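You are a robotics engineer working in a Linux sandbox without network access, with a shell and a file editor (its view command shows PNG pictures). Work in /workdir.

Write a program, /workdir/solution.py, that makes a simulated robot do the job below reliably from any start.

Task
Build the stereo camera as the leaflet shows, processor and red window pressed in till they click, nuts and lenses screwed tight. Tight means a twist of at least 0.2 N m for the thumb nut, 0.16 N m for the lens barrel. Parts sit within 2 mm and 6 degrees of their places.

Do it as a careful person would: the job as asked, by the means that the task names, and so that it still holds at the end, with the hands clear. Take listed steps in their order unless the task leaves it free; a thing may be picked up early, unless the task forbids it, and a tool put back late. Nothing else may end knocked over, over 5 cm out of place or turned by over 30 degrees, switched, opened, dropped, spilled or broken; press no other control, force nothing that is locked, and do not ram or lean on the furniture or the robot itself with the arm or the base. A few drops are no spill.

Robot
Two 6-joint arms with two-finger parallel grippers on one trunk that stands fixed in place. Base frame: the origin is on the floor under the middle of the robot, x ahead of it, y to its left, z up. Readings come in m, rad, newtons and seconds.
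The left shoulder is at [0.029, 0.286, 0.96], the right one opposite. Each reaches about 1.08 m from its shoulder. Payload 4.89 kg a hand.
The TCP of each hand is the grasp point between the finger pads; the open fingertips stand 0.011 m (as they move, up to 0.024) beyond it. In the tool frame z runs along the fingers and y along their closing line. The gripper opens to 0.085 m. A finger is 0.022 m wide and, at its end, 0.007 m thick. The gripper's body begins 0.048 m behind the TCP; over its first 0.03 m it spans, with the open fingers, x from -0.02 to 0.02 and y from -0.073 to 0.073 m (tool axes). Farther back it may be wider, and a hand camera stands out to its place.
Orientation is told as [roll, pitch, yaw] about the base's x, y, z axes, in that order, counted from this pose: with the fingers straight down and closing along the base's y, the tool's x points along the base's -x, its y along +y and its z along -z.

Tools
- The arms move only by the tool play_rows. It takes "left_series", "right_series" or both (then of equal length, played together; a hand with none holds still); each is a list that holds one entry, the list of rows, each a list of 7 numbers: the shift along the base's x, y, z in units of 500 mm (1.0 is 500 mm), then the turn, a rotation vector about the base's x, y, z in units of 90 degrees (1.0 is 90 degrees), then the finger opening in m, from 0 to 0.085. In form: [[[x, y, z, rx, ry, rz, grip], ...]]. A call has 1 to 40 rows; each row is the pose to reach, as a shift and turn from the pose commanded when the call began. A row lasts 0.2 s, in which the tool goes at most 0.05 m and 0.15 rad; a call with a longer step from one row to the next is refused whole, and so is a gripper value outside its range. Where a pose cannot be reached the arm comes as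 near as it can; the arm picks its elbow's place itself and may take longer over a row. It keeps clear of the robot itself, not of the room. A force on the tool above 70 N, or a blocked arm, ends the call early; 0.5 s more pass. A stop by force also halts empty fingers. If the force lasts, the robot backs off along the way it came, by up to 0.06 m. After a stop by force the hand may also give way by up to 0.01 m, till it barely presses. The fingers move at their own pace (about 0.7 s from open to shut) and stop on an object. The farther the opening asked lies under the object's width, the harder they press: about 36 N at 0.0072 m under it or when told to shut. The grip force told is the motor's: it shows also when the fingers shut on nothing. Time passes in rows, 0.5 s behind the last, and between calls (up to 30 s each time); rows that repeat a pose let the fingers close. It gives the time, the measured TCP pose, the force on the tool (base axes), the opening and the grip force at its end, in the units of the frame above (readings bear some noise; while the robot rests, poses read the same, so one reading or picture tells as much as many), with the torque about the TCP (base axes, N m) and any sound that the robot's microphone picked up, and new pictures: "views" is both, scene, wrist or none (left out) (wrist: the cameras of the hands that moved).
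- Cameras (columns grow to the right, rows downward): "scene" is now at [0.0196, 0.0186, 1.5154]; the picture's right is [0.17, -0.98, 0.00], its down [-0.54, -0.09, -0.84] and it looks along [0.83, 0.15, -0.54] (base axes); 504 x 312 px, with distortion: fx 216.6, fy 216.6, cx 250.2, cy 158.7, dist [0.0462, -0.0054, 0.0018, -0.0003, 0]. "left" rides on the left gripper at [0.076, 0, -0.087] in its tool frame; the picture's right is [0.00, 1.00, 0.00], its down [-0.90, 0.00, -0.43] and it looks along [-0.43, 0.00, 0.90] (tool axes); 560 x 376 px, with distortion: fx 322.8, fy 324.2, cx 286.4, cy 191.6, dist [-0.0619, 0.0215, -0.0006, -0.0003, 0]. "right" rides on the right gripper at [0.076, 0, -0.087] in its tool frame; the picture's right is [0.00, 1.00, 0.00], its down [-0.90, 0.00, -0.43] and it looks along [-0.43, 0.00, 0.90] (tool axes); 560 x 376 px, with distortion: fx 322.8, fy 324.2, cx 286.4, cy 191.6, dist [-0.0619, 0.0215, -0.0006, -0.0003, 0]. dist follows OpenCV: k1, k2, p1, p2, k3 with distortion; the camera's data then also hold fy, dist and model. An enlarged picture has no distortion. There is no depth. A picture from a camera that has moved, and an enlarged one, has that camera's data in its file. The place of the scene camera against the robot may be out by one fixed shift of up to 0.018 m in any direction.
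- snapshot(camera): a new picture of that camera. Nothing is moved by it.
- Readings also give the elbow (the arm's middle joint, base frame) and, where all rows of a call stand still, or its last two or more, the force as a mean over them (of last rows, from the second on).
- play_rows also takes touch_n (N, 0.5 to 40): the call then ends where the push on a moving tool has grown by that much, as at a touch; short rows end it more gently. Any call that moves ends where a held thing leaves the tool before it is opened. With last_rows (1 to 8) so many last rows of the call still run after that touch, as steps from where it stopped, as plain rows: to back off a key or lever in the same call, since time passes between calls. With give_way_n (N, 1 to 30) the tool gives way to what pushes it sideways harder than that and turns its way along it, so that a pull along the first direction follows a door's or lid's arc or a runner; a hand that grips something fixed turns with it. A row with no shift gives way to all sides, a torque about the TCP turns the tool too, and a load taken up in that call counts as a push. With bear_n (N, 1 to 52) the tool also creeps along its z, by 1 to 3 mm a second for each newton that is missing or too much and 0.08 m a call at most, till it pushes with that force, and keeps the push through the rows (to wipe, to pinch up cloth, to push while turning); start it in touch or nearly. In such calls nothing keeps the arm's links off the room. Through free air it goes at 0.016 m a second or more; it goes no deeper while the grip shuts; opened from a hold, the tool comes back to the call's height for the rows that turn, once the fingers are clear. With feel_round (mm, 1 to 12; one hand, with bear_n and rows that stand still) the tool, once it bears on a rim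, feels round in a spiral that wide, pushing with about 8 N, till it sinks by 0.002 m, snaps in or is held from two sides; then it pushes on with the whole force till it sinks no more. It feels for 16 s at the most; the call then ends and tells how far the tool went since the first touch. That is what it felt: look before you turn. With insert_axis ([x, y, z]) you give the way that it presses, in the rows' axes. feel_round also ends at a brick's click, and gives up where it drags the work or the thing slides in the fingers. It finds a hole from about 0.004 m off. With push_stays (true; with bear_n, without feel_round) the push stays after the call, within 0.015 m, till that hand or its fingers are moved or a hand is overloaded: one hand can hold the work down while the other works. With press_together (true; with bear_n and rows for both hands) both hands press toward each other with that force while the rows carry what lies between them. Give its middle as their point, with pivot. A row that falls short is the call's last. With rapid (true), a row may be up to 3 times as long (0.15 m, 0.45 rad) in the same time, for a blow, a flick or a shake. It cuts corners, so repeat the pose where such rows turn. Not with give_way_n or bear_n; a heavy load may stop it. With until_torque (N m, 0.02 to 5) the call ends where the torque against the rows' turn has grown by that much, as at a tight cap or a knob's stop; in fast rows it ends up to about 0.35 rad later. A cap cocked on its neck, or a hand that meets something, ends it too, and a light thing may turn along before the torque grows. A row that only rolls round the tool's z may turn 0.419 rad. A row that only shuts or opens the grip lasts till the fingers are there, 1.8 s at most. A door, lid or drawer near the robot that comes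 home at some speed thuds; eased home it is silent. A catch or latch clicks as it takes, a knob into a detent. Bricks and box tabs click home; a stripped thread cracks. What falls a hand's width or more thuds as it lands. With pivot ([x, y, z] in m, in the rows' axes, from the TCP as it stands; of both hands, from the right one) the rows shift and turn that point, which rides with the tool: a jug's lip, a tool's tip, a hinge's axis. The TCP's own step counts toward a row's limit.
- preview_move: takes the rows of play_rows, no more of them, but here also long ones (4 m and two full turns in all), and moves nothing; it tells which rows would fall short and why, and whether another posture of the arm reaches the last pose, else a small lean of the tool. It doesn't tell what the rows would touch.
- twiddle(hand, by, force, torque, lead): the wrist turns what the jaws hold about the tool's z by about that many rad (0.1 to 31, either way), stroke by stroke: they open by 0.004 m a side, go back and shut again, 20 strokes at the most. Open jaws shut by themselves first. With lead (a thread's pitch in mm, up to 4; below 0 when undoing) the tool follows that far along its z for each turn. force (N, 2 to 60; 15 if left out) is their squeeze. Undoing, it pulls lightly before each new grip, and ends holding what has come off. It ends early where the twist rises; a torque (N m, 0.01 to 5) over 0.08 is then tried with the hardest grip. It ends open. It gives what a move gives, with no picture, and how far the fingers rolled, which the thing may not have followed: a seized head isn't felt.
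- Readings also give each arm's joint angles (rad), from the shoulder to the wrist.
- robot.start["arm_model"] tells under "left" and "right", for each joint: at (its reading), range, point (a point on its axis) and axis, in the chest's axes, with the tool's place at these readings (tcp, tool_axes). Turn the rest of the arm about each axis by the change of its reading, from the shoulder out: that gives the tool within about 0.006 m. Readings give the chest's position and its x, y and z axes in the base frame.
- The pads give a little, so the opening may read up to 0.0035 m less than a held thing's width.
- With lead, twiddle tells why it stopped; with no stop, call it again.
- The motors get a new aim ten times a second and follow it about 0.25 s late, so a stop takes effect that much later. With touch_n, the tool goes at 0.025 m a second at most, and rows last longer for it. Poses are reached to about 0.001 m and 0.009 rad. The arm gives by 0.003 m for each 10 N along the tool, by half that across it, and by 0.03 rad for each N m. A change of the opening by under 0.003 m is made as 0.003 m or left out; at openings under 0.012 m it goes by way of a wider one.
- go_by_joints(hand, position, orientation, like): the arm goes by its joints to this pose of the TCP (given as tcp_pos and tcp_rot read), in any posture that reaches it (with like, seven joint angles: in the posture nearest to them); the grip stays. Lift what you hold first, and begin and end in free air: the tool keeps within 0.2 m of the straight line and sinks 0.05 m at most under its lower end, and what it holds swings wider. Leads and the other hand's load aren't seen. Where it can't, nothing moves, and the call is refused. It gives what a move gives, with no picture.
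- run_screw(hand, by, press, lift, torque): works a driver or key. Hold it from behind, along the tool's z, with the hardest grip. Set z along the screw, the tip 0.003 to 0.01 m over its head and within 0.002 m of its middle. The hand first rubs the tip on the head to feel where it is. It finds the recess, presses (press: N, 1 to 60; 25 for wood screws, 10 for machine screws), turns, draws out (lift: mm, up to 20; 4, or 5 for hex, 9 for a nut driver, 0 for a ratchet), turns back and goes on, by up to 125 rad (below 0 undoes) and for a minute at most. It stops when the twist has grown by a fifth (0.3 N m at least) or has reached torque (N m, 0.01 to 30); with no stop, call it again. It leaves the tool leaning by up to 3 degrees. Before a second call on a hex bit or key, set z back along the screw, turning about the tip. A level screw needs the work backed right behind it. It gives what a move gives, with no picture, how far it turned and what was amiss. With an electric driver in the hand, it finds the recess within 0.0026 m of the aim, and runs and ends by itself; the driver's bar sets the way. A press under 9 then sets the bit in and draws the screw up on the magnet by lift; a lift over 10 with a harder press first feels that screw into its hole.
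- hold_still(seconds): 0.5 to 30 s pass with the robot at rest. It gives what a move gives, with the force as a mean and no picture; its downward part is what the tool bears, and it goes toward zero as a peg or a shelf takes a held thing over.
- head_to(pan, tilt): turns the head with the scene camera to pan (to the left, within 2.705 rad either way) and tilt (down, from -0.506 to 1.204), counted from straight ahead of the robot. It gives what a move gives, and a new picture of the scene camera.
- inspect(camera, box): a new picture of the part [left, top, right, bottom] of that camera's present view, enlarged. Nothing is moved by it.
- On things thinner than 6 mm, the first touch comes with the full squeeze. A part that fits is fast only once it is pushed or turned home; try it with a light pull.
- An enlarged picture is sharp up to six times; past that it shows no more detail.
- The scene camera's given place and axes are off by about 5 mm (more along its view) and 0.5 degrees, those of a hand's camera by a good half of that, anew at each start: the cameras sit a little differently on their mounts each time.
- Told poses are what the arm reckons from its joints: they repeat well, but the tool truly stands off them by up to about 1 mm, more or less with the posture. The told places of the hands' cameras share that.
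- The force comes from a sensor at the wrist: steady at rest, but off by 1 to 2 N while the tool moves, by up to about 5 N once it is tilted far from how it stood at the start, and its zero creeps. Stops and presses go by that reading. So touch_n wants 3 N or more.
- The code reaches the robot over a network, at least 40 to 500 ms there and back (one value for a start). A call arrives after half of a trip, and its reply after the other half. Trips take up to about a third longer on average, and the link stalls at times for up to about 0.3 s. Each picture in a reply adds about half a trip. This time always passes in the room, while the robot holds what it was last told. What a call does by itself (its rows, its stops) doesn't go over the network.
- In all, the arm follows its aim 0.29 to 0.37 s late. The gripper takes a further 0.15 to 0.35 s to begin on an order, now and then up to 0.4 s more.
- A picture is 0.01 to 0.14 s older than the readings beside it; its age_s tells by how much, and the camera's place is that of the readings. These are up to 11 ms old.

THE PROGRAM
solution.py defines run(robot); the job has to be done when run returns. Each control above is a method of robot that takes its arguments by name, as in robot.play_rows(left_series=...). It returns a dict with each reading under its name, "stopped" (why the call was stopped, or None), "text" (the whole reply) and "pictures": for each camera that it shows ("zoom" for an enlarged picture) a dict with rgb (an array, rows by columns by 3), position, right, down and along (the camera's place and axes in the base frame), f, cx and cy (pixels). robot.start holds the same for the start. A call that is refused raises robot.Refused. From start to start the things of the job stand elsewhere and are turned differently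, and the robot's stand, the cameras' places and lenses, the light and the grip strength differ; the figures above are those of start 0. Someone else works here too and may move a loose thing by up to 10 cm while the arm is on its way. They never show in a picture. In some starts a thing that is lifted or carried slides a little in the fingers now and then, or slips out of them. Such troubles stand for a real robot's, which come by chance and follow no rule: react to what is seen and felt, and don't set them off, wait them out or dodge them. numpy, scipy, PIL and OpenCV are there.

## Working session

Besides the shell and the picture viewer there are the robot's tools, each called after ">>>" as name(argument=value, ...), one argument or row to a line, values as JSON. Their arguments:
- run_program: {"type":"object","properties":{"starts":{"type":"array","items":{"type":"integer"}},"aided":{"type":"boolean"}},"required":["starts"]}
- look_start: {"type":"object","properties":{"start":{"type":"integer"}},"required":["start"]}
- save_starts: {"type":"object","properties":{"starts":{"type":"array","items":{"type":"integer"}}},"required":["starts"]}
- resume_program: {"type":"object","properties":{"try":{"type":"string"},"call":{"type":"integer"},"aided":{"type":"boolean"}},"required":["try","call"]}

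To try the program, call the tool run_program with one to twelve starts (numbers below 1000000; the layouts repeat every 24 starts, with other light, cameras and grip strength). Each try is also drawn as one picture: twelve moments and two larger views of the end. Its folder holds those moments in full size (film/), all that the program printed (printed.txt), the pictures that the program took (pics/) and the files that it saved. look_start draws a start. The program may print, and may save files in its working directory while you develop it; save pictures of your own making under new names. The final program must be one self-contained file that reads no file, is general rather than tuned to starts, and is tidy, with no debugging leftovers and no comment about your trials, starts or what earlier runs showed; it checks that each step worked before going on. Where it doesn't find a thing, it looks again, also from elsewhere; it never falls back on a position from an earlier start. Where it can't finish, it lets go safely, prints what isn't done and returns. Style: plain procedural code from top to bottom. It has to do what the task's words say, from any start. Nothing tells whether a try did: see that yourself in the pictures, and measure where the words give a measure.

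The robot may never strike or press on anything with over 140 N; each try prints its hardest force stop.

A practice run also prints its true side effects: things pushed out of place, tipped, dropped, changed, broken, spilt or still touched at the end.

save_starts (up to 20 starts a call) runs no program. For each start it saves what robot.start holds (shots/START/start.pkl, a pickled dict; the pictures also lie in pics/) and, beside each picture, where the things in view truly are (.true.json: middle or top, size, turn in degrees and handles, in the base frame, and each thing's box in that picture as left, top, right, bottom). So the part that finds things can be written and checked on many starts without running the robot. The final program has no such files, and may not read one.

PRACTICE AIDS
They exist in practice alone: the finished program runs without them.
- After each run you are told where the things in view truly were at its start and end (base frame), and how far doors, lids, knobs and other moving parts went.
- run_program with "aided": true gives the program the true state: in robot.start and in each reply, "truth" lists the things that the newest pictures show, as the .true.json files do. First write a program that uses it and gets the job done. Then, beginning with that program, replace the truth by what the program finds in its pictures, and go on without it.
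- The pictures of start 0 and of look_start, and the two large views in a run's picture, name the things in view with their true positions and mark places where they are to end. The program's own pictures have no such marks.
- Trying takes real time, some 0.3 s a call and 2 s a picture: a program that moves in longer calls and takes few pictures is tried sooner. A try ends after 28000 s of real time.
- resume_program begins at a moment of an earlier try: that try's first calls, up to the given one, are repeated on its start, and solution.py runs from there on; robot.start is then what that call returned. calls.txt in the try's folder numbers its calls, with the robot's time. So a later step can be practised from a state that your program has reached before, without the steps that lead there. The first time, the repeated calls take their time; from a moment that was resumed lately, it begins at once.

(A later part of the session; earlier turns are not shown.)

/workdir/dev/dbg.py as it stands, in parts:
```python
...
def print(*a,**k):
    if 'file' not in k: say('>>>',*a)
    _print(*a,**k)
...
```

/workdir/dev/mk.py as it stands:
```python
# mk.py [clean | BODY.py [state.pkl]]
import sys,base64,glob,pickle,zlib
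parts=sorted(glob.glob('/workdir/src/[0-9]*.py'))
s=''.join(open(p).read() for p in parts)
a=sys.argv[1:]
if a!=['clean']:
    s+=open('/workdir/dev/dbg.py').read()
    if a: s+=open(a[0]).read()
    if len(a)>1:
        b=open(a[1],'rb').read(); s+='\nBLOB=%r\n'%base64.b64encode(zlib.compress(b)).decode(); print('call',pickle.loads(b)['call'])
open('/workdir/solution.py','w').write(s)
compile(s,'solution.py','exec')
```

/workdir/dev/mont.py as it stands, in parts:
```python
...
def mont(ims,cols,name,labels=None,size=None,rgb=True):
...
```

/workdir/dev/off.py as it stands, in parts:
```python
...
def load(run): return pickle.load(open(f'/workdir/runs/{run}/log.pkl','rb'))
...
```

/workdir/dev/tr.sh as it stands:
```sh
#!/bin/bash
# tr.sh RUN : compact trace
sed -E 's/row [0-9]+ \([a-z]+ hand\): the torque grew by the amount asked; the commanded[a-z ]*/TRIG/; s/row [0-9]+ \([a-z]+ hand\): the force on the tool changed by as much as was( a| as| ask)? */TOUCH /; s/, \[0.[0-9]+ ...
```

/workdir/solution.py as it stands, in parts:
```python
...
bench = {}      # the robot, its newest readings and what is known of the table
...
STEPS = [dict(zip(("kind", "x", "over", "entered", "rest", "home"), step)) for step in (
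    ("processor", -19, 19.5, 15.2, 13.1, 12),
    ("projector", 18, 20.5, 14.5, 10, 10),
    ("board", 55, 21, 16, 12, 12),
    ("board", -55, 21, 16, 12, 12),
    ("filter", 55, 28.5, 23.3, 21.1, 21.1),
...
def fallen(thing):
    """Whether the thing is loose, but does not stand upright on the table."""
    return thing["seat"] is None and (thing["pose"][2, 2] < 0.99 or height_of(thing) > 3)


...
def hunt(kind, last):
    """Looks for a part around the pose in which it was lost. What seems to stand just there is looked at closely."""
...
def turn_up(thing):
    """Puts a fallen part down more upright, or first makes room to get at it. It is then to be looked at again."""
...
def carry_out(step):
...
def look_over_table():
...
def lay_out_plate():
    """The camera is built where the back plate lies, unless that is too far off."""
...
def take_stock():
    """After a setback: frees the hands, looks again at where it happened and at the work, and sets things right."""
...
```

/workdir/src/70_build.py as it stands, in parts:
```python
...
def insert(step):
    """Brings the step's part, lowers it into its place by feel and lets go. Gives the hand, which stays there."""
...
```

View /workdir/runs/049_start14/film.png

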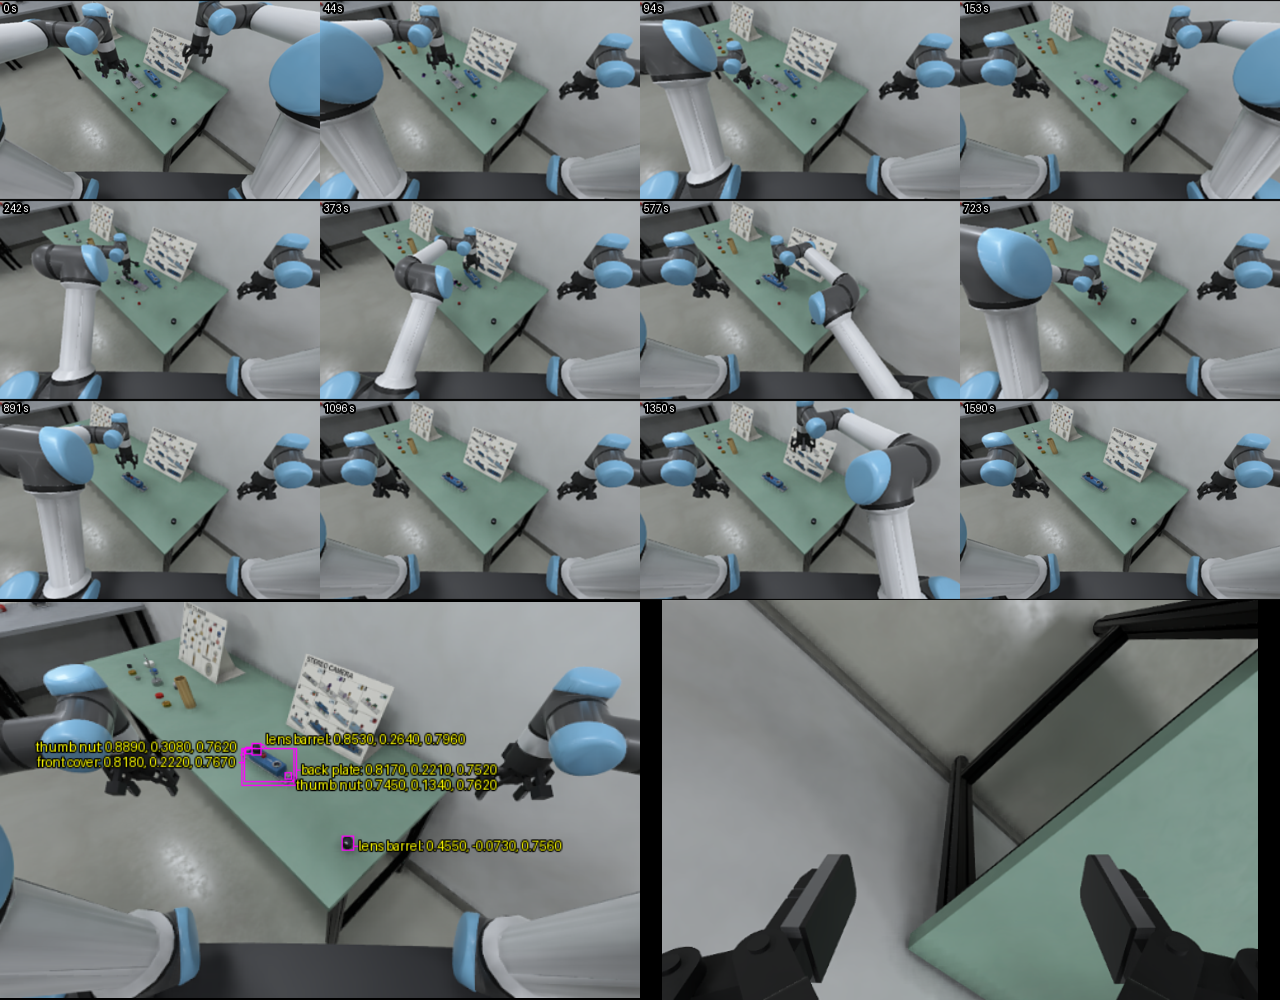

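View /workdir/runs/049_start15/film.png

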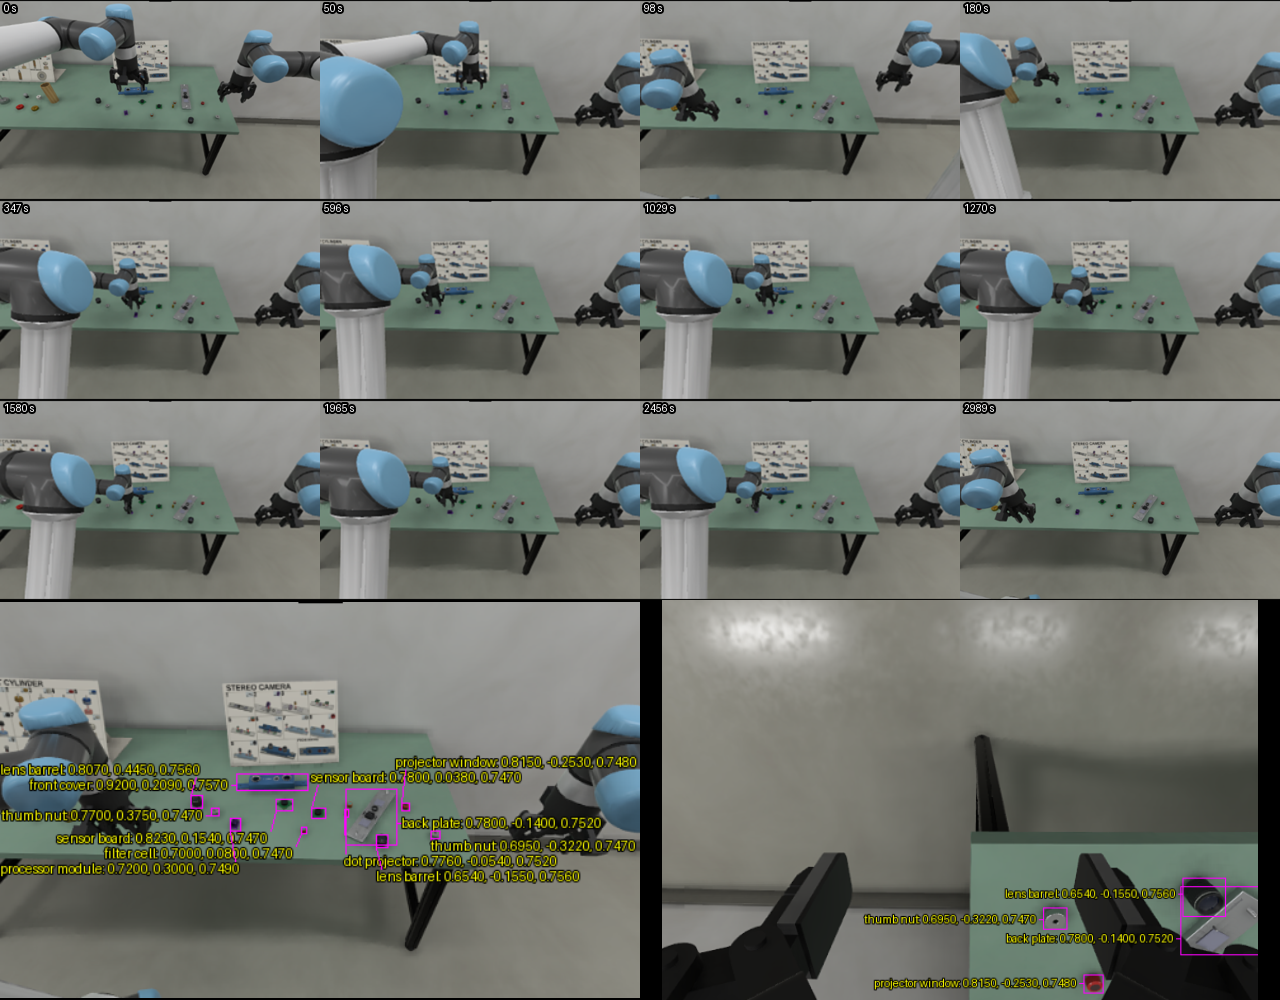

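```bash
cd /workdir && ls runs/049_start14 runs/049_start14/film; ls runs/049_start14/pics | wc -l; grep -n "" runs/049_start14/calls.txt | sed -n '1,5p'; grep -n -i "stop\|limit" runs/049_start14/calls.txt | tail -20 | cut -c1-300
```

```text
runs/049_start14:
calls.txt
film
film.png
pics
printed.txt
solution.py

runs/049_start14/film:
00_0s.png
01_44s.png
02_94s.png
03_153s.png
04_242s.png
05_373s.png
06_577s.png
07_723s.png
08_891s.png
09_1096s.png
10_1350s.png
11_1590s.png
766
1:1 3.1 s play_rows
2:2 5.4 s play_rows
3:3 5.5 s inspect
4:4 5.6 s inspect
5:5 8.7 s play_rows
```

>>> save_starts(
  starts=[12,13,14,15,16,17,38,39],
)

```text
shots/12: start.pkl, pics/000_scene.true.json, pics/000_right.true.json, pics/000_left.true.json
shots/13: start.pkl, pics/000_scene.true.json, pics/000_right.true.json, pics/000_left.true.json
shots/14: start.pkl, pics/000_scene.true.json, pics/000_right.true.json, pics/000_left.true.json
shots/15: start.pkl, pics/000_scene.true.json, pics/000_right.true.json, pics/000_left.true.json
shots/16: start.pkl, pics/000_scene.true.json, pics/000_right.true.json, pics/000_left.true.json
shots/17: start.pkl, pics/000_scene.true.json, pics/000_right.true.json, pics/000_left.true.json
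shots/38: start.pkl, pics/000_scene.true.json, pics/000_right.true.json, pics/000_left.true.json
shots/39: start.pkl, pics/000_scene.true.json, pics/000_right.true.json, pics/000_left.true.json
```

```bash
cd /workdir && ls shots shots/14 shots/14/pics; cat dev/mont.py; python3 - <<'E'
import pickle,glob,sys,cv2,numpy as np
sys.path.insert(0,'dev')
from mont import mont
np.set_printoptions(suppress=True,precision=3,linewidth=200)
ims=[];names=[]
for s in range(18):
    try: d=pickle.load(open(f'shots/{s}/start.pkl','rb'))
    except Exception as e: print(s,e); continue
    p=d['pictures']['scene']
    print(s,d['left_tcp_pos'],d['right_tcp_pos'],d.get('head pan, tilt'),np.array(p['position']),p['f'],[k for k in p if k not in('rgb','position','right','down','along','f','cx','cy')])
    ims.append(p['rgb']);names.append(str(s))
mont(ims,4,'m1',names,size=(450,280))
E
```

```text
shots:
0
1
10
11
12
13
14
15
16
17
2
3
38
39
4
5
6
7
8
9

shots/14:
pics
start.pkl

shots/14/pics:
000_left.json
000_left.png
000_left.true.json
000_right.json
000_right.png
000_right.true.json
000_scene.json
000_scene.png
000_scene.true.json
import numpy as np, cv2
def mont(ims,cols,name,labels=None,size=None,rgb=True):
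    size=size or (560,376)
    rows=(len(ims)+cols-1)//cols
    out=np.zeros((rows*size[1],cols*size[0],3),np.uint8)
    for i,im in enumerate(ims):
        im=np.ascontiguousarray(im)
        if im.ndim==2: im=np.dstack([im]*3)
        im=im.astype(np.uint8)
        s=min(size[0]/im.shape[1],size[1]/im.shape[0])
        im=cv2.resize(im,(int(im.shape[1]*s),int(im.shape[0]*s)),interpolation=cv2.INTER_AREA if s<1 else cv2.INTER_CUBIC)
        if rgb: im=np.ascontiguousarray(im[:,:,::-1])
        if labels: cv2.putText(im,str(labels[i]),(4,14),cv2.FONT_HERSHEY_SIMPLEX,0.45,(0,255,255),1,cv2.LINE_AA)
        y,x=(i//cols)*size[1],(i%cols)*size[0]
        out[y:y+im.shape[0],x:x+im.shape[1]]=im
    cv2.imwrite('/workdir/pics/'+name+'.png',out)
0 [0.6541, 0.1447, 0.9932] [0.5559, -0.2835, 0.9863] [0.175, 0.574] [0.02  0.019 1.515] 216.6 ['fy', 'dist', 'model', 'age_s']
1 [0.5784, 0.1515, 1.0832] [0.5637, -0.3447, 1.0307] [0.044, 0.654] [0.018 0.004 1.507] 255.7 ['fy', 'dist', 'model', 'age_s']
2 [0.5495, 0.292, 1.0529] [0.7113, -0.2913, 1.0081] [0.101, 0.782] [0.01  0.01  1.494] 228.4 ['fy', 'dist', 'model', 'age_s']
3 [0.644, 0.2748, 1.0386] [0.5368, -0.1617, 1.0838] [0.04, 0.583] [0.021 0.004 1.514] 237.5 ['fy', 'dist', 'model', 'age_s']
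4 [0.6669, 0.3026, 1.0215] [0.5782, -0.2168, 1.0223] [0.187, 0.778] [0.009 0.018 1.494] 251.8 ['fy', 'dist', 'model', 'age_s']
5 [0.6148, 0.2615, 1.0566] [0.7195, -0.3382, 1.0188] [0.119, 0.77] [0.011 0.012 1.495] 226.4 ['fy', 'dist', 'model', 'age_s']
6 [0.5241, 0.1993, 1.0835] [0.5395, -0.3357, 0.9935] [0.063, 0.801] [0.009 0.006 1.492] 226.0 ['fy', 'dist', 'model', 'age_s']
7 [0.5593, 0.2371, 1.0558] [0.6421, -0.1657, 1.015] [0.044, 0.777] [0.011 0.004 1.495] 246.2 ['fy', 'dist', 'model', 'age_s']
8 [0.5891, 0.2089, 1.0315] [0.5332, -0.1712, 1.0834] [0.14, 0.773] [0.01  0.014 1.495] 238.4 ['fy', 'dist', 'model', 'age_s']
9 [0.6641, 0.3285, 0.9964] [0.5382, -0.1563, 1.0555] [0.126, 0.756] [0.011 0.012 1.497] 217.5 ['fy', 'dist', 'model', 'age_s']
10 [0.5355, 0.1638, 1.0087] [0.6792, -0.3171, 1.0176] [0.037, 0.785] [0.011 0.004 1.494] 222.9 ['fy', 'dist', 'model', 'age_s']
11 [0.537, 0.161, 0.9934] [0.5632, -0.3932, 0.9932] [-0.134, 0.827] [ 0.007 -0.013  1.49 ] 195.1 ['fy', 'dist', 'model', 'age_s']
12 [0.6908, 0.3579, 1.0422] [0.6808, -0.216, 1.0244] [0.188, 0.757] [0.01  0.018 1.496] 218.8 ['fy', 'dist', 'model', 'age_s']
13 [0.6343, 0.2243, 1.0727] [0.5758, -0.234, 0.9888] [0.112, 0.764] [0.011 0.011 1.496] 259.4 ['fy', 'dist', 'model', 'age_s']
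14 [0.5474, 0.2412, 1.037] [0.6572, -0.1739, 1.0507] [0.033, 0.881] [0.004 0.003 1.485] 216.8 ['fy', 'dist', 'model', 'age_s']
15 [0.5423, 0.1443, 1.0814] [0.5811, -0.3022, 0.9958] [0.035, 0.757] [0.012 0.003 1.497] 255.4 ['fy', 'dist', 'model', 'age_s']
16 [0.5477, 0.3209, 1.0248] [0.5318, -0.177, 1.0816] [0.079, 0.78] [0.011 0.008 1.494] 233.2 ['fy', 'dist', 'model', 'age_s']
17 [0.6076, 0.4181, 0.9895] [0.6154, -0.1925, 0.9769] [0.077, 0.756] [0.012 0.008 1.497] 205.3 ['fy', 'dist', 'model', 'age_s']
```

View /workdir/pics/m1.png

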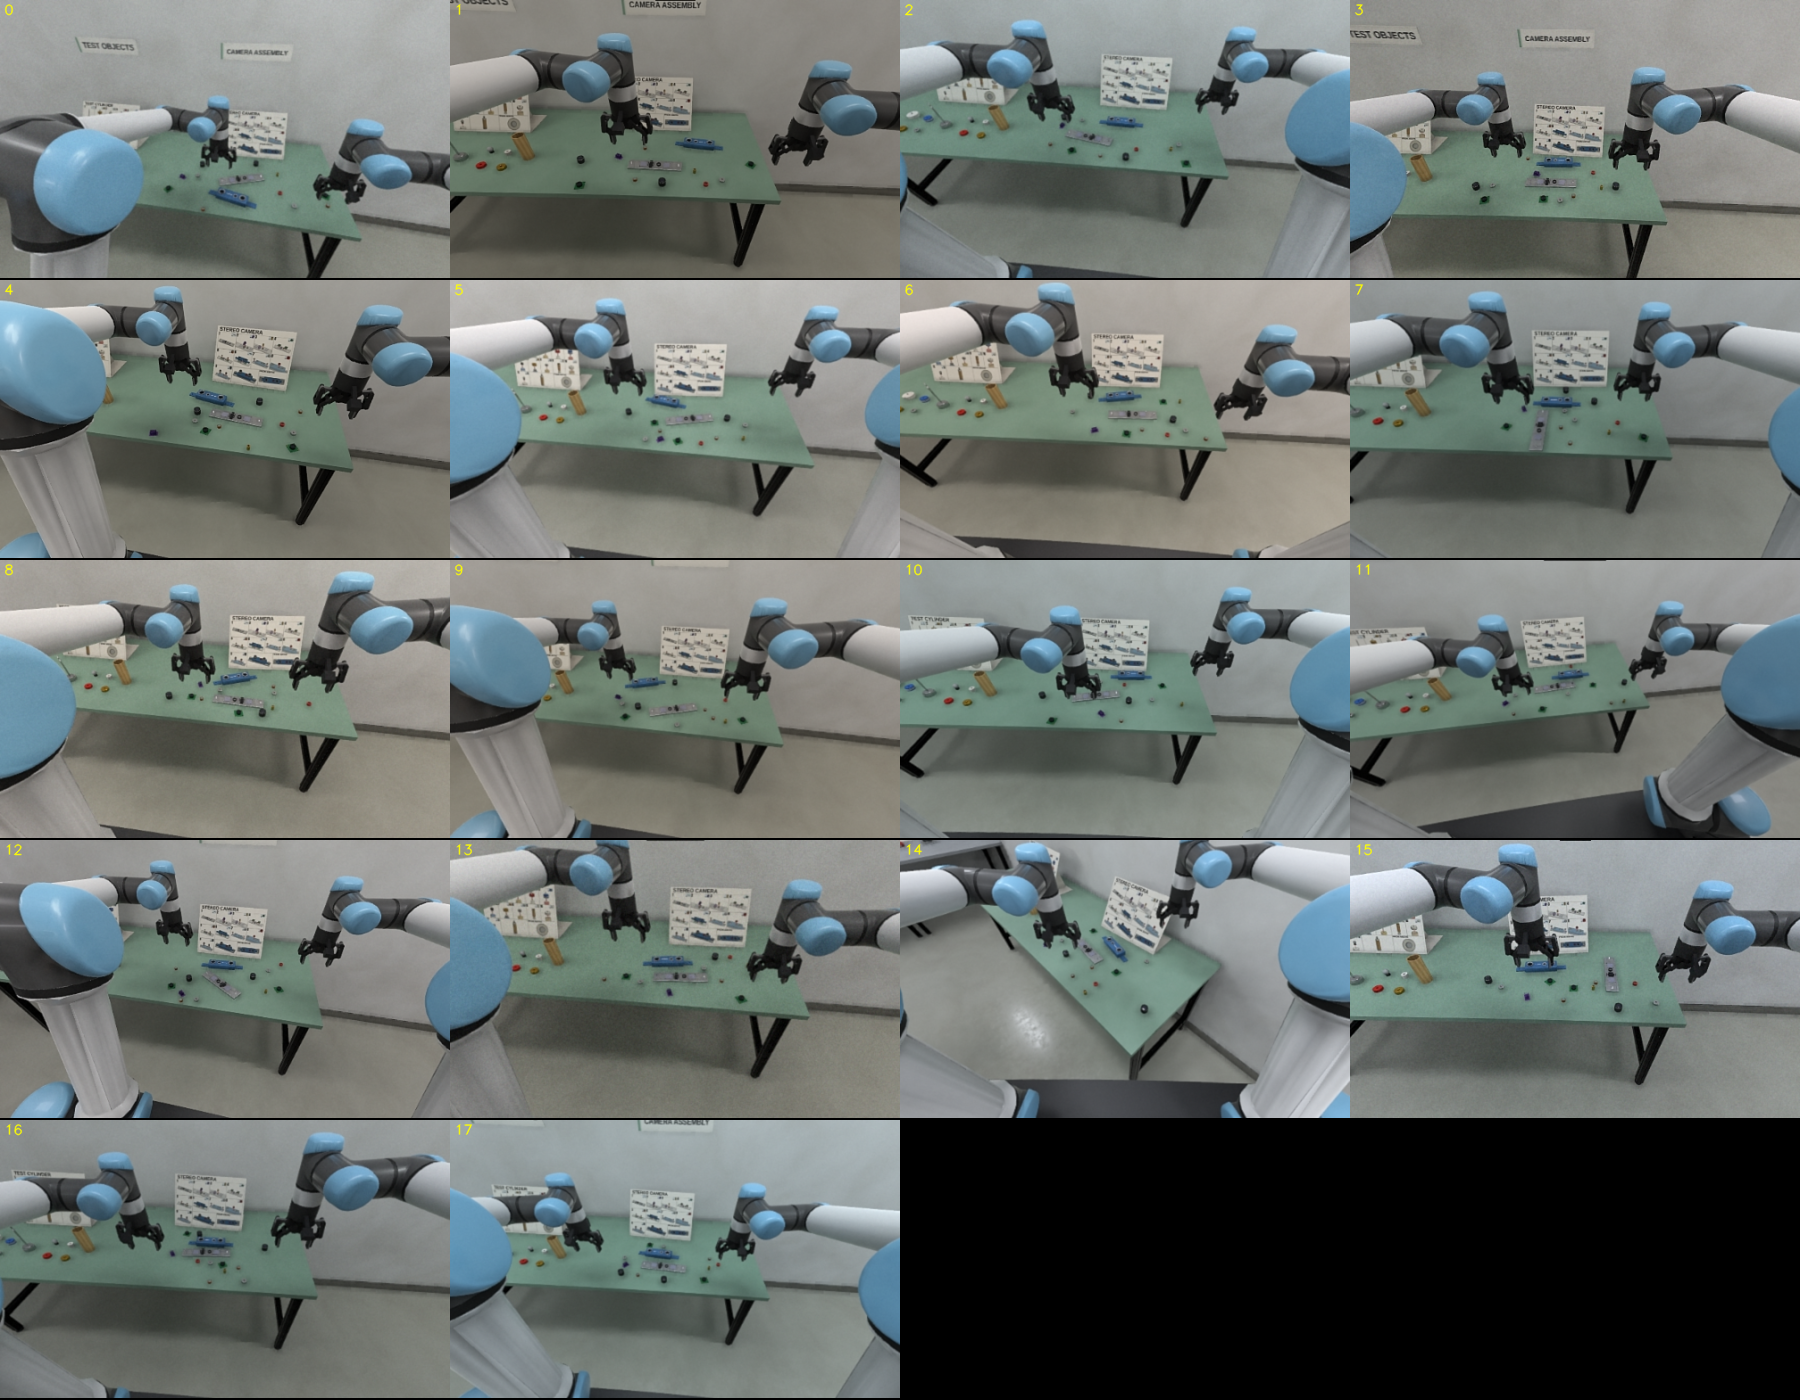

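```bash
cd /workdir && cp solution.py dev/solution_v1.py && cat > dev/b_15.py <<'E'
def body(robot):
    look_over_table(); lay_out_plate()
    try: carry_out(STEPS[0])
    except Setback as e:
        print(e)
        global recover
        def recover():
            for _ in range(2):
                while bench["lost"]: hunt(*bench["lost"].popitem())
                lying=[t for t in things if fallen(t)]
                if lying: turn_up(lying[0])
        take_stock()
E
python3 dev/mk.py dev/b_15.py
```

```text
(no output)
```

>>> run_program(
  starts=[15],
  aided=true,
)

```text
start 15: the program ran to its end; ended at 255 s after 133 calls; force stops 0; side effects: none; picture: runs/051_start15/film.png
truly, at the start (base frame, m): back plate middle [0.89, -0.144, 0.752], turned -1.0 degrees; sensor board middle [0.823, 0.154, 0.747], turned 138.0 degrees; filter cell middle [0.7, 0.08, 0.747], turned -157.0 degrees; sensor board middle [0.78, 0.038, 0.747], turned 3.0 degrees; dot projector middle [0.776, -0.054, 0.752], turned 176.0 degrees; front cover middle [0.92, 0.209, 0.757], turned -84.0 degrees; processor module middle [0.717, 0.246, 0.749], turned 109.0 degrees; thumb nut middle [0.77, 0.375, 0.747], turned -65.0 degrees; thumb nut middle [0.695, -0.322, 0.747], turned -57.0 degrees; projector window middle [0.815, -0.253, 0.748], turned -135.0 degrees; lens barrel middle [0.807, 0.445, 0.756], turned -69.0 degrees; lens barrel middle [0.654, -0.155, 0.756], turned 73.0 degrees
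truly, at the end (base frame, m): back plate middle [0.781, -0.14, 0.752], turned -31.0 degrees; sensor board middle [0.823, 0.154, 0.747], turned 138.0 degrees; filter cell middle [0.7, 0.08, 0.747], turned -157.0 degrees; sensor board middle [0.78, 0.038, 0.747], turned 3.0 degrees; dot projector middle [0.776, -0.054, 0.752], turned 176.0 degrees; front cover middle [0.92, 0.209, 0.757], turned -84.0 degrees; processor module middle [0.72, 0.26, 0.749], turned -91.0 degrees; thumb nut middle [0.77, 0.375, 0.747], turned -65.0 degrees; thumb nut middle [0.695, -0.322, 0.747], turned -57.0 degrees; projector window middle [0.815, -0.253, 0.748], turned -135.0 degrees; lens barrel middle [0.807, 0.445, 0.756], turned -69.0 degrees; lens barrel middle [0.654, -0.155, 0.756], turned 73.0 degrees; leaflet middle [1.14, 0.185, 0.873], turned -84.0 degrees
the processor is not where it was
```

```bash
cd /workdir && W=230 dev/tr.sh 050_start15 | grep -v "truth \[(.back"
```

```text
sed: can't read /workdir/runs/050_start15/trace.txt: No such file or directory
```

```bash
cd /workdir && W=230 dev/tr.sh 051_start15 | grep -v "truth \[(.back"
```

```text
[ 5 c4] calibrate left True [-0.09 1.14 -1.62 1.45 -2.38 1.79]
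[ 11 c8] calibrate right True [ 1.53 1.44 -7.24 0.78 0.29 -2.45]
[ 11 c8] survey ()
[ 14 c9] look_around ('right', ([ 660.3, -399.9, 1000. ]))
[ 14 c11] blob 0 [ 656. -149.] 52 -> lens [ 654.32 -154.97] -0 [('lens', 0.97), ('nut', 0.36), ('board', 0.26)]
[ 14 c12] blob 1 [ 696. -322.] 24 -> nut [ 694.98 -322.26] -0 [('nut', 0.97), ('lens', 0.3), ('window', 0.28)]
[ 14 c13] blob 2 [815. -70.] 35 -> filter [818.05 -67.31] -0 [('filter', 0.93), ('window', 0.29), ('nut', 0.24)]
[ 18 c14] look_around ('right', ([ 659.7, -229.8, 1000.3]))
[ 18 c16] blob 3 [ 889. -144.] 260 -> plate [ 889.62 -143.5 ] -1 [('plate', 0.86), ('plate', 0.61), ('cover', 0.16)]
[ 18 c17] blob 4 [774. 31.] 42 -> board [780.01 38.26] 3 [('board', 0.95), ('board', 0.74), ('nut', 0.47)]
[ 18 c18] blob 5 [ 814. -253.] 30 -> window [ 815.4 -252.15] -0 [('window', 1.0), ('projector', 0.33), ('nut', 0.32)]
[ 18 c19] blob 6 [777. -53.] 32 -> projector [775.78 -53.19] -0 [('projector', 1.0), ('board', 0.21), ('lens', 0.2)]
[ 23 c20] look_around ('right', ([659.7, -70. , 999.9]))
[ 23 c22] blob 7 [811. 151.] 43 -> board [822.36 154.17] -42 [('board', 0.99), ('board', 0.78), ('lens', 0.29)]
[ 23 c23] blob 8 [698. 79.] 26 -> filter [699.53 80.29] 0 [('filter', 1.0), ('projector', 0.33), ('nut', 0.31)]
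[ 27 c24] look_around ('right', ([809.9, -70.1, 999.8]))
[ 30 c26] look_around ('right', ([ 810.3, -230.3, 1000.5]))
[ 32 c28] look_around ('right', ([ 809.6, -400. , 1000. ]))
[ 38 c31] look_around ('left', ([660.1, 400.1, 999.4]))
[ 38 c33] blob 9 [718. 244.] 40 -> None None None [('processor', 0.65), ('lens', 0.31), ('nut', 0.23)]
[ 38 c34] blob 10 [818. 447.] 50 -> None None None [('lens', 0.7), ('processor', 0.28), ('nut', 0.25)]
[ 38 c35] blob 11 [775. 375.] 24 -> None None None [('nut', 0.75), ('lens', 0.29), ('filter', 0.27)]
[ 38 c35] odd [[718.0, 244.0], [818.0, 447.0], [775.0, 375.0]]
[ 42 c36] look_around ('left', ([ 659.3, 230. , 1000.2]))
[ 42 c38] blob 12 [934. 211.] 257 -> None None None [('cover', 0.64), ('cover', 0.54), ('plate', 0.17)]
[ 42 c39] blob 13 [717. 246.] 41 -> processor [721.03 247.07] 109 [('processor', 0.82), ('lens', 0.37), ('filter', 0.24)]
[ 42 c40] blob 14 [812. 458.] 55 -> None None None [('lens', 0.72), ('nut', 0.26), ('processor', 0.2)]
[ 42 c41] blob 15 [775. 380.] 25 -> nut [773.74 378.94] -0 [('nut', 0.79), ('filter', 0.23), ('lens', 0.16)]
[ 42 c41] odd [[934.0, 211.0]]
[ 48 c42] look_around ('left', ([ 659.8, 70.1, 1000.1]))
[ 51 c44] look_around ('left', ([809.6, 70.2, 999.9]))
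[ 51 c46] blob 16 [928. 210.] 257 -> None None None [('cover', 0.69), ('cover', 0.58), ('plate', 0.15)]
[ 51 c46] odd [[928.0, 210.0]]
[ 55 c47] look_around ('left', ([809.8, 230. , 999.8]))
[ 55 c49] blob 17 [928. 210.] 257 -> None None None [('cover', 0.67), ('cover', 0.55), ('plate', 0.14)]
[ 55 c50] blob 18 [810. 455.] 54 -> None None None [('lens', 0.69), ('processor', 0.25), ('nut', 0.23)]
[ 55 c51] blob 19 [1070. -26.] 54 -> None None None [('nut', 0.22), ('board', 0.14), ('window', 0.13)]
[ 55 c51] odd [[928.0, 210.0], [810.0, 455.0]]
[ 60 c52] look_around ('left', ([ 810.4, 399.7, 1000.3]))
[ 60 c54] blob 20 [928. 210.] 258 -> cover [923.51 204.52] -84 [('cover', 0.8), ('cover', 0.67), ('plate', 0.23)]
[ 60 c55] blob 21 [810. 447.] 39 -> None None None [('lens', 0.69), ('nut', 0.34), ('processor', 0.21)]
[ 60 c55] odd [[810.0, 447.0]]
[ 60 c55] found 12 [('board', 780, 38), ('board', 822, 154), ('cover', 924, 205), ('filter', 700, 80), ('filter', 818, -67), ('lens', 654, -155), ('nut', 695, -322), ('nut', 774, 379), ('plate', 890, -144), ('processor', 721, 247)
[ 60 c55] pick ('right', 'plate', ([ 889.62, -143.5 ]), 'lean 0.00', 'posture', ([51.12, 0.17, -0.18]))
[ 71 c59] see 22 plate share 0.99 n 295 d [0.41 0.05 0.37] [0. 0.03 0.05] at [ 890.03 -143.46 740.37]
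[ 77 c63] see 23 plate share 0.98 n 290 d [-0.12 -0.29 -0.16] [-0.05 0.12 -0.02] at [ 889.91 -143.76 740.21]
[ 77 c63] set_down ('right', ([ 780., -140.]), '-31')
[ 77 c63] route [[890, -144], [880, -180], [780, -140]]
[ 89 c68] right {'touch_n': 4} p [ 780.4 -140. 761.8] F [ 0.3 -0.8 -1.5] T [0.18 0.15 0.07] gap 58.0/25 TOUCH roll -0.73
[ 89 c68] let_go p [ 780.4 -140. 761.8] F [ 0.3 -0.8 -1.5] T [0.18 0.15 0.07] gap 58.0/25 TOUCH 
[ 93 c70] === step 0 processor -19
[ 93 c70] pick ('left', 'processor', ([721.03, 247.07]), 'lean 0.00', 'posture', ([174.03, -0.06, 0.39]))
[ 102 c75] see 24 processor share 0.51 n 105 d [-0.02 0.55 0.1 ] [-0. 0.03 -0.18] at [720.52 246.87 740.1 ]
[ 102 c75] forget processor [721.03 247.07 740.2 ]
[ 102 c75] >>> the processor is not where it was
[ 102 c75] take_stock 
[ 112 c80] see 25 plate share 0.93 n 374 d [ 0.39 -0.34 -0. ] [0.02 0.03 0.08] at [ 780.24 -140.46 740. ]
[ 120 c83] look_around ('left', ([ 661.2, 247.4, 1000.3]))
[ 120 c85] blob 26 [717. 247.] 41 -> None None None [('processor', 0.73), ('lens', 0.31), ('nut', 0.22)]
[ 120 c86] blob 27 [808. 459.] 55 -> None None None [('lens', 0.74), ('nut', 0.34), ('processor', 0.19)]
[ 120 c86] odd [[717.0, 247.0]]
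[ 120 c86] truth [('sensor bo', 823, 154, 747, 138, 0), ('filter ce', 700, 80, 747, -157, 0), ('sensor bo', 780, 38, 747, 3, 0), ('dot proje', 776, -54, 752, 176, 0), ('front cov', 920, 209, 757, -84, 0), ('processor', 717, 246, 7
[ 136 c92] make_out 28 processor [717. 247.] 7s *(0.96 t1 [718. 246. 756.])
[ 136 c92] truth [('processor', 717, 246, 749, 109, 0)]
[ 136 c92] way_up processor left tilt 1 -> 0 tool z [ 0. 0.01 -1. ] [ 0. 0. -1.] opening (np.float64(16.0), 16) spot [700. 160. 740.] 2s
[ 154 c97] set_down ('left', ([700., 160.]), '180')
[ 162 c101] left {'touch_n': 4} p [700. 159.8 775.4] F [0.5 0.2 0.6] T [-0.05 0.05 0.04] gap 16.0/25 TOUCH load [-222.1 218.23 6.26] roll 1.77
[ 162 c101] let_go p [700. 159.8 775.4] F [0.5 0.2 0.6] T [-0.05 0.05 0.04] gap 16.0/25 TOUCH load [-222.1 218.23 6.26]
[ 164 c102] forget processor [699.89 160.36 746.45]
[ 166 c103] forget processor [699.89 160.36 746.45]
[ 174 c106] look_around ('left', ([640. , 160.7, 999.8]))
[ 174 c108] blob 31 [818. 458.] 64 -> None None None [('lens', 0.72), ('processor', 0.31), ('processor', 0.28)]
[ 174 c109] blob 32 [702. 160.] 40 -> None None None [('processor', 0.61), ('processor', 0.48), ('lens', 0.25)]
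[ 174 c109] odd [[818.0, 458.0], [702.0, 160.0]]
[ 174 c109] truth [('sensor bo', 823, 154, 747, 138, 0), ('filter ce', 700, 80, 747, -157, 0), ('sensor bo', 780, 38, 747, 3, 0), ('dot proje', 776, -54, 752, 176, 0), ('front cov', 920, 209, 757, -84, 0), ('thumb nut', 770, 375, 
[ 190 c115] make_out 33 processor [818. 458.] 3s 
[ 190 c115] truth [('thumb nut', 770, 375, 747, -65, 0), ('lens barr', 807, 445, 756, -69, 0)]
[ 209 c121] make_out 36 processor [702. 160.] 20s *(0.79 t3 [700. 160. 756.]) (0.44 t42 [701. 163. 759.])
[ 209 c121] truth [('processor', 700, 160, 749, -180, 0)]
[ 209 c121] way_up processor left tilt 3 -> 0 tool z [ 0.05 0. -1. ] [ 0. 0. -1.] opening (np.float64(26.0), 16) spot [720. 260. 740.] 1s
[ 242 c126] set_down ('left', ([720., 260.]), '90')
[ 242 c126] route [[699, 160], [639, 180], [720, 260]]
[ 252 c131] left {'touch_n': 4} p [720.3 260. 775.5] F [0.9 0.1 0.6] T [0.02 0.08 0.04] gap 26.0/25 TOUCH load [-255.16 314.45 7.14] roll 1.60
[ 252 c131] let_go p [720.3 260. 775.5] F [0.9 0.1 0.6] T [0.02 0.08 0.04] gap 26.0/25 TOUCH load [-255.16 314.45 7.14]
[ 254 c132] forget processor [720.32 260.03 747.38]
[ 255 c133] forget processor [720.32 260.03 747.38]
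[ 255 c133] cpu 57
```

```bash
cd /workdir; ls; wc -l src/*.py; cat src/00_head.py src/40_look.py
```

```text
dev
mos.py
pics
runs
shots
solution.py
src
src_old1
src_old2
src_old3
src_old4
start0
trace.txt
  123 src/00_head.py
  210 src/10_models.py
   92 src/20_vision.py
  127 src/30_arm.py
  151 src/40_look.py
  203 src/45_survey.py
  314 src/50_plan.py
  139 src/60_handle.py
  273 src/70_build.py
 1632 total
"""Builds the stereo camera of the leaflet.

Lengths are in mm, angles in rad, and a pose is a 4 x 4 matrix in the robot's base frame.
"""
from functools import cache

import cv2
import numpy as np
from numpy import pi
from numpy.linalg import inv, norm
from scipy.ndimage import binary_dilation, gaussian_filter1d
from scipy.sparse.csgraph import shortest_path
from scipy.spatial.transform import Rotation

X, Y, Z = np.eye(3)
DOWN = np.diag([-1.0, 1.0, -1.0, 1.0])
SIDES = {"left": 1, "right": -1}
TABLE = 740

bench = {}      # the robot, its newest readings and what is known of the table
hands = {}      # for each hand: its camera, the opening asked of it and what it holds
things = []     # the parts that were found: kind, pose and, once built in, the seat on the back plate


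class Setback(Exception):
    """A step did not go as it should."""


# ---------------------------------------------------------------- Geometry

def frame(shift=(0, 0, 0), turn=(0, 0, 0)):
    pose = np.eye(4)
    pose[:3, :3] = Rotation.from_rotvec(turn).as_matrix()
    pose[:3, 3] = shift
    return pose


def carry(pose, points):
    return np.asarray(points, float) @ pose[:3, :3].T + pose[:3, 3]


def twist(pose):
    """The shift and the rotation vector of a pose."""
    return np.r_[pose[:3, 3], Rotation.from_matrix(pose[:3, :3]).as_rotvec()]


def raised(pose, height):
    return frame(height * Z) @ pose


def yaw_of(pose):
    return np.arctan2(pose[1, 0], pose[0, 0])


def upright(pose, height):
    """The same place and yaw, but level and at this height."""
    return frame((*pose[:2, 3], height), yaw_of(pose) * Z)


def wrap(angle):
    return (angle + pi) % (2 * pi) - pi


def grid(spans, step):
    """The points of a grid that reaches so far to either side along each axis."""
    axes = [step * np.arange(-(span // step), span // step + 1) for span in spans]
    return np.stack(np.meshgrid(*axes), -1).reshape(-1, len(spans))


def box_points(boxes, step):
    return np.concatenate([np.stack(np.meshgrid(*(np.linspace(a, b, int(abs(b - a) / step) + 2)
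                                                  for a, b in zip(*box))), -1).reshape(-1, 3) for box in boxes])


def block(sx, sy, low, high, at=(0, 0), radius=0):
    """An upright convex solid, as the planes that bound it: a box, grown sideways by a radius."""
    angles = np.arange(16) * pi / 8
    normals = np.column_stack([np.cos(angles), np.sin(angles)])
    reach = np.abs(normals) @ [sx / 2, sy / 2] + radius + normals @ at
    walls = np.column_stack([normals, np.zeros(16), -reach])
    return np.vstack([walls, [0, 0, 1, -high], [0, 0, -1, low]])


def drum(radius, low, high, at=(0, 0)):
    return block(0, 0, low, high, at, radius)


def ends_of(solid):
    """The heights of a solid's bottom and top."""
    return solid[17, 3], -solid[16, 3]


def width_of(solid, direction):
    return -2 * solid[np.argmax(solid[:, :3] @ direction), 3]


def corners_of(solid):
    walls = np.stack([solid[:16], np.roll(solid[:16], 1, 0)], 1)
    return [(x, y, z) for x, y in np.linalg.solve(walls[..., :2], -walls[..., 3:])[..., 0] for z in ends_of(solid)]


def posed(solids, pose, grow=0):
    """The solids in a pose, with their walls moved out by grow; their ends only ever move in."""
    solids = np.asarray(solids) @ inv(pose)
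    solids[..., 3] -= np.r_[np.full(16, grow), min(grow, 0), min(grow, 0)]
    return solids


def heights_over(solids, points):
    """For each solid, plane and point: how far the point lies outside the plane."""
    return solids[..., :3] @ points.T + solids[..., 3:]


def hidden(points, eye, solids):
    """Which points the solids hide from the eye."""
    start = heights_over(solids, points)
    change = heights_over(solids, eye[None]) - start
    crossing = -start / np.where(np.abs(change) < 1e-9, 1e-9, change)
    enter = np.where(change <= -1e-9, crossing, 0).max(1)
    leave = np.where(change > -1e-9, crossing, 1).min(1)
    return (enter < leave).any(0)


# ---------------------------------------------------------------- Keeping track of the parts

CELL = 10
CELLS = grid((400, 700, 0), CELL).reshape(141, 81, 3) + (800, 0, TABLE)     # the map of the table, a row for each y


def cells_at(points):
    """The columns and rows of the map at these points."""
    cells = np.round((points[..., :2] - CELLS[0, 0, :2]) / CELL)
    return np.clip(cells, 0, np.array(CELLS.shape[1::-1]) - 1).astype(np.int32)


def name_of(thing):
    return PARTS[thing["kind"]]["name"]


def height_of(thing):
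    return thing["pose"][2, 3] - TABLE


def hull(thing):
    return carry(thing["pose"], PARTS[thing["kind"]]["corners"])


def distance_to(thing, points):
    """How near the points come to the thing, seen from above."""
    footprint = cv2.convexHull(hull(thing)[:, :2].astype(np.float32))
    return min(-cv2.pointPolygonTest(footprint, point[:2].tolist(), True) for point in points)


def block_out(bare, thing):
    cv2.fillConvexPoly(bare, cv2.convexHull(cells_at(hull(thing))), 0)


def forget(thing):
    things[:] = [other for other in things if other is not thing]


def lose(thing):
    """Notes that it is no longer known how the thing lies, and where to look for it."""
    forget(thing)
    block_out(bench["bare"], thing)
    bench["lost"][thing["kind"]] = thing["pose"]


def loose(kind):
    return [thing for thing in things if thing["kind"] == kind and thing["seat"] is None]


def built(kind, x):
    """The part of this kind that sits at this place along the back plate, if there is one."""
    return next((thing for thing in things if thing["kind"] == kind and thing["seat"] is not None
                 and abs(thing["seat"][0, 3] - x) < 10), None)


def missing(kind):
    return sum(thing["kind"] == kind for thing in things) < max(1, sum(step["kind"] == kind for step in STEPS))


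def fallen(thing):
    """Whether the thing is loose, but does not stand upright on the table."""
    return thing["seat"] is None and (thing["pose"][2, 2] < 0.99 or height_of(thing) > 3)


def update(thing, pose):
    """Notes the thing's pose. The back plate and all that is built in go together."""
    thing["pose"] = pose
    if thing["seat"] is not None:
        bench["work"] = pose @ inv(thing["seat"])
        for other in things:
            if other["seat"] is not None:
                other["pose"] = bench["work"] @ other["seat"]


def solids_around(thing=None):
    solids = [posed(PARTS[other["kind"]]["solids"], other["pose"]) for other in things if other is not thing]
    return np.concatenate([np.zeros((0, 18, 4)), *solids])


# ---------------------------------------------------------------- Looking closely

def zoom(hand, point, radius):
    """An enlarged view from the hand's camera that shows at least the radius around the point."""
    camera, size = dict(hands[hand], pose=tool(hand) @ hands[hand]["mount"]), hands[hand]["size"]
    at, depth = project(camera, point)
    half = size * np.clip(radius * camera["f"] / depth / size[1], 1 / 12, 1 / 2)
    at = np.clip(at, half, size - half)
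    picture = call("inspect", camera=hand, box=[int(edge) for edge in (*at - half, *at + half)])["pictures"]["zoom"]
    fingers = [block(abs(b[0] - a[0]), abs(b[1] - a[1]), a[2], b[2], ((a[0] + b[0]) / 2, (a[1] + b[1]) / 2))
               for a, b in finger_boxes(gap_of(hand))]
    return {"image": cv2.GaussianBlur(picture["rgb"].astype(np.float32), (0, 0), 0.8), "pose": camera["pose"],
            "f": picture["f"], "centre": np.array([picture["cx"], picture["cy"]]),
            "fingers": posed(fingers, tool(hand), 0.7)}


def close_up(hand, thing, margin):
    model = PARTS[thing["kind"]]
    radius = min(model["radius"] + model["height"] / 4 + margin, 70)
    return zoom(hand, carry(thing["pose"], model["height"] / 2 * Z), radius)


def calibrate(hand):
    """Finds how the camera really sits on the hand from where it sees the fingers, and tells whether it could."""
    pose, edges = tool(hand), finger_edges(gap_of(hand))
    views = [zoom(hand, carry(pose, (0, 46 * s, -8)), 24) for s in (1, -1)]
    sights = [(view, in_sight(edges, pose, view, np.zeros((0, 1, 4)))) for view in views]
    shifts = grid((8, 8, 16), 1) @ views[0]["pose"][:3, :3].T
    seen = search([(view, edges[::2]) for view, edges in sights], [pose], shifts, 1)[0]
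    seen, share = fit(sights, seen, (10, 10, 10, 0.01, 0.01, 0.01), seen)
    if share > 0.7:
        hands[hand]["mount"] = inv(seen) @ views[0]["pose"]
    return share > 0.7


def shown(thing, pose, view):
    """Those edges of the thing that the view should show if it had this pose."""
    solids = [posed(PARTS[thing["kind"]]["solids"], pose, -0.7), view["fingers"]]
    for other in things:
        if other is not thing:
            joined = thing["seat"] is not None and other["seat"] is not None
            place = pose @ inv(thing["seat"]) @ other["seat"] if joined else other["pose"]
            solids.append(posed(PARTS[other["kind"]]["solids"], place, 1.2))
    return in_sight(contour(thing["kind"], pose, view["pose"][:3, 3]), pose, view, np.concatenate(solids))


def measure(thing, view, pose, span, swing=0.1, rise=0.3, tilt=0.004):
    """Fits the thing to the view, after a search of span mm and swing rad around the pose. Rise and tilt tell
    how unsure its height and level are. Gives its pose and the share of the edges that bear it out."""
    swing = swing if PARTS[thing["kind"]]["period"] else 0
    slack = (3, 3, rise, tilt, tilt, 0.1 if swing else 1e-4)
    for grain in (4, 2, 1, 0):
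        edges = shown(thing, pose, view)
        if len(edges) < 12:
            return pose, 0
        if grain and span > grain ** 2 - 2:
            step = grain / norm(edges[:, 0, :2], axis=1).max()
            poses = [pose @ frame(turn=turn * Z) for turn in grid([swing], step)]
            pose = search([(view, edges[::grain])], poses, grid((span, span, 0), grain), grain)[0]
            span, swing = min(span, grain), min(swing, step)
    return fit([(view, edges)], pose, slack, pose)


def locate(thing, view, span=8, swing=0.1):
    """Measures the thing near where it should stand, and tells whether it is there."""
    level = TABLE if thing["seat"] is None else TABLE + thing["seat"][2, 3]
    pose, share = measure(thing, view, upright(thing["pose"], level), span, swing)
    if share > 0.55:
        update(thing, pose)
    return share > 0.55
```

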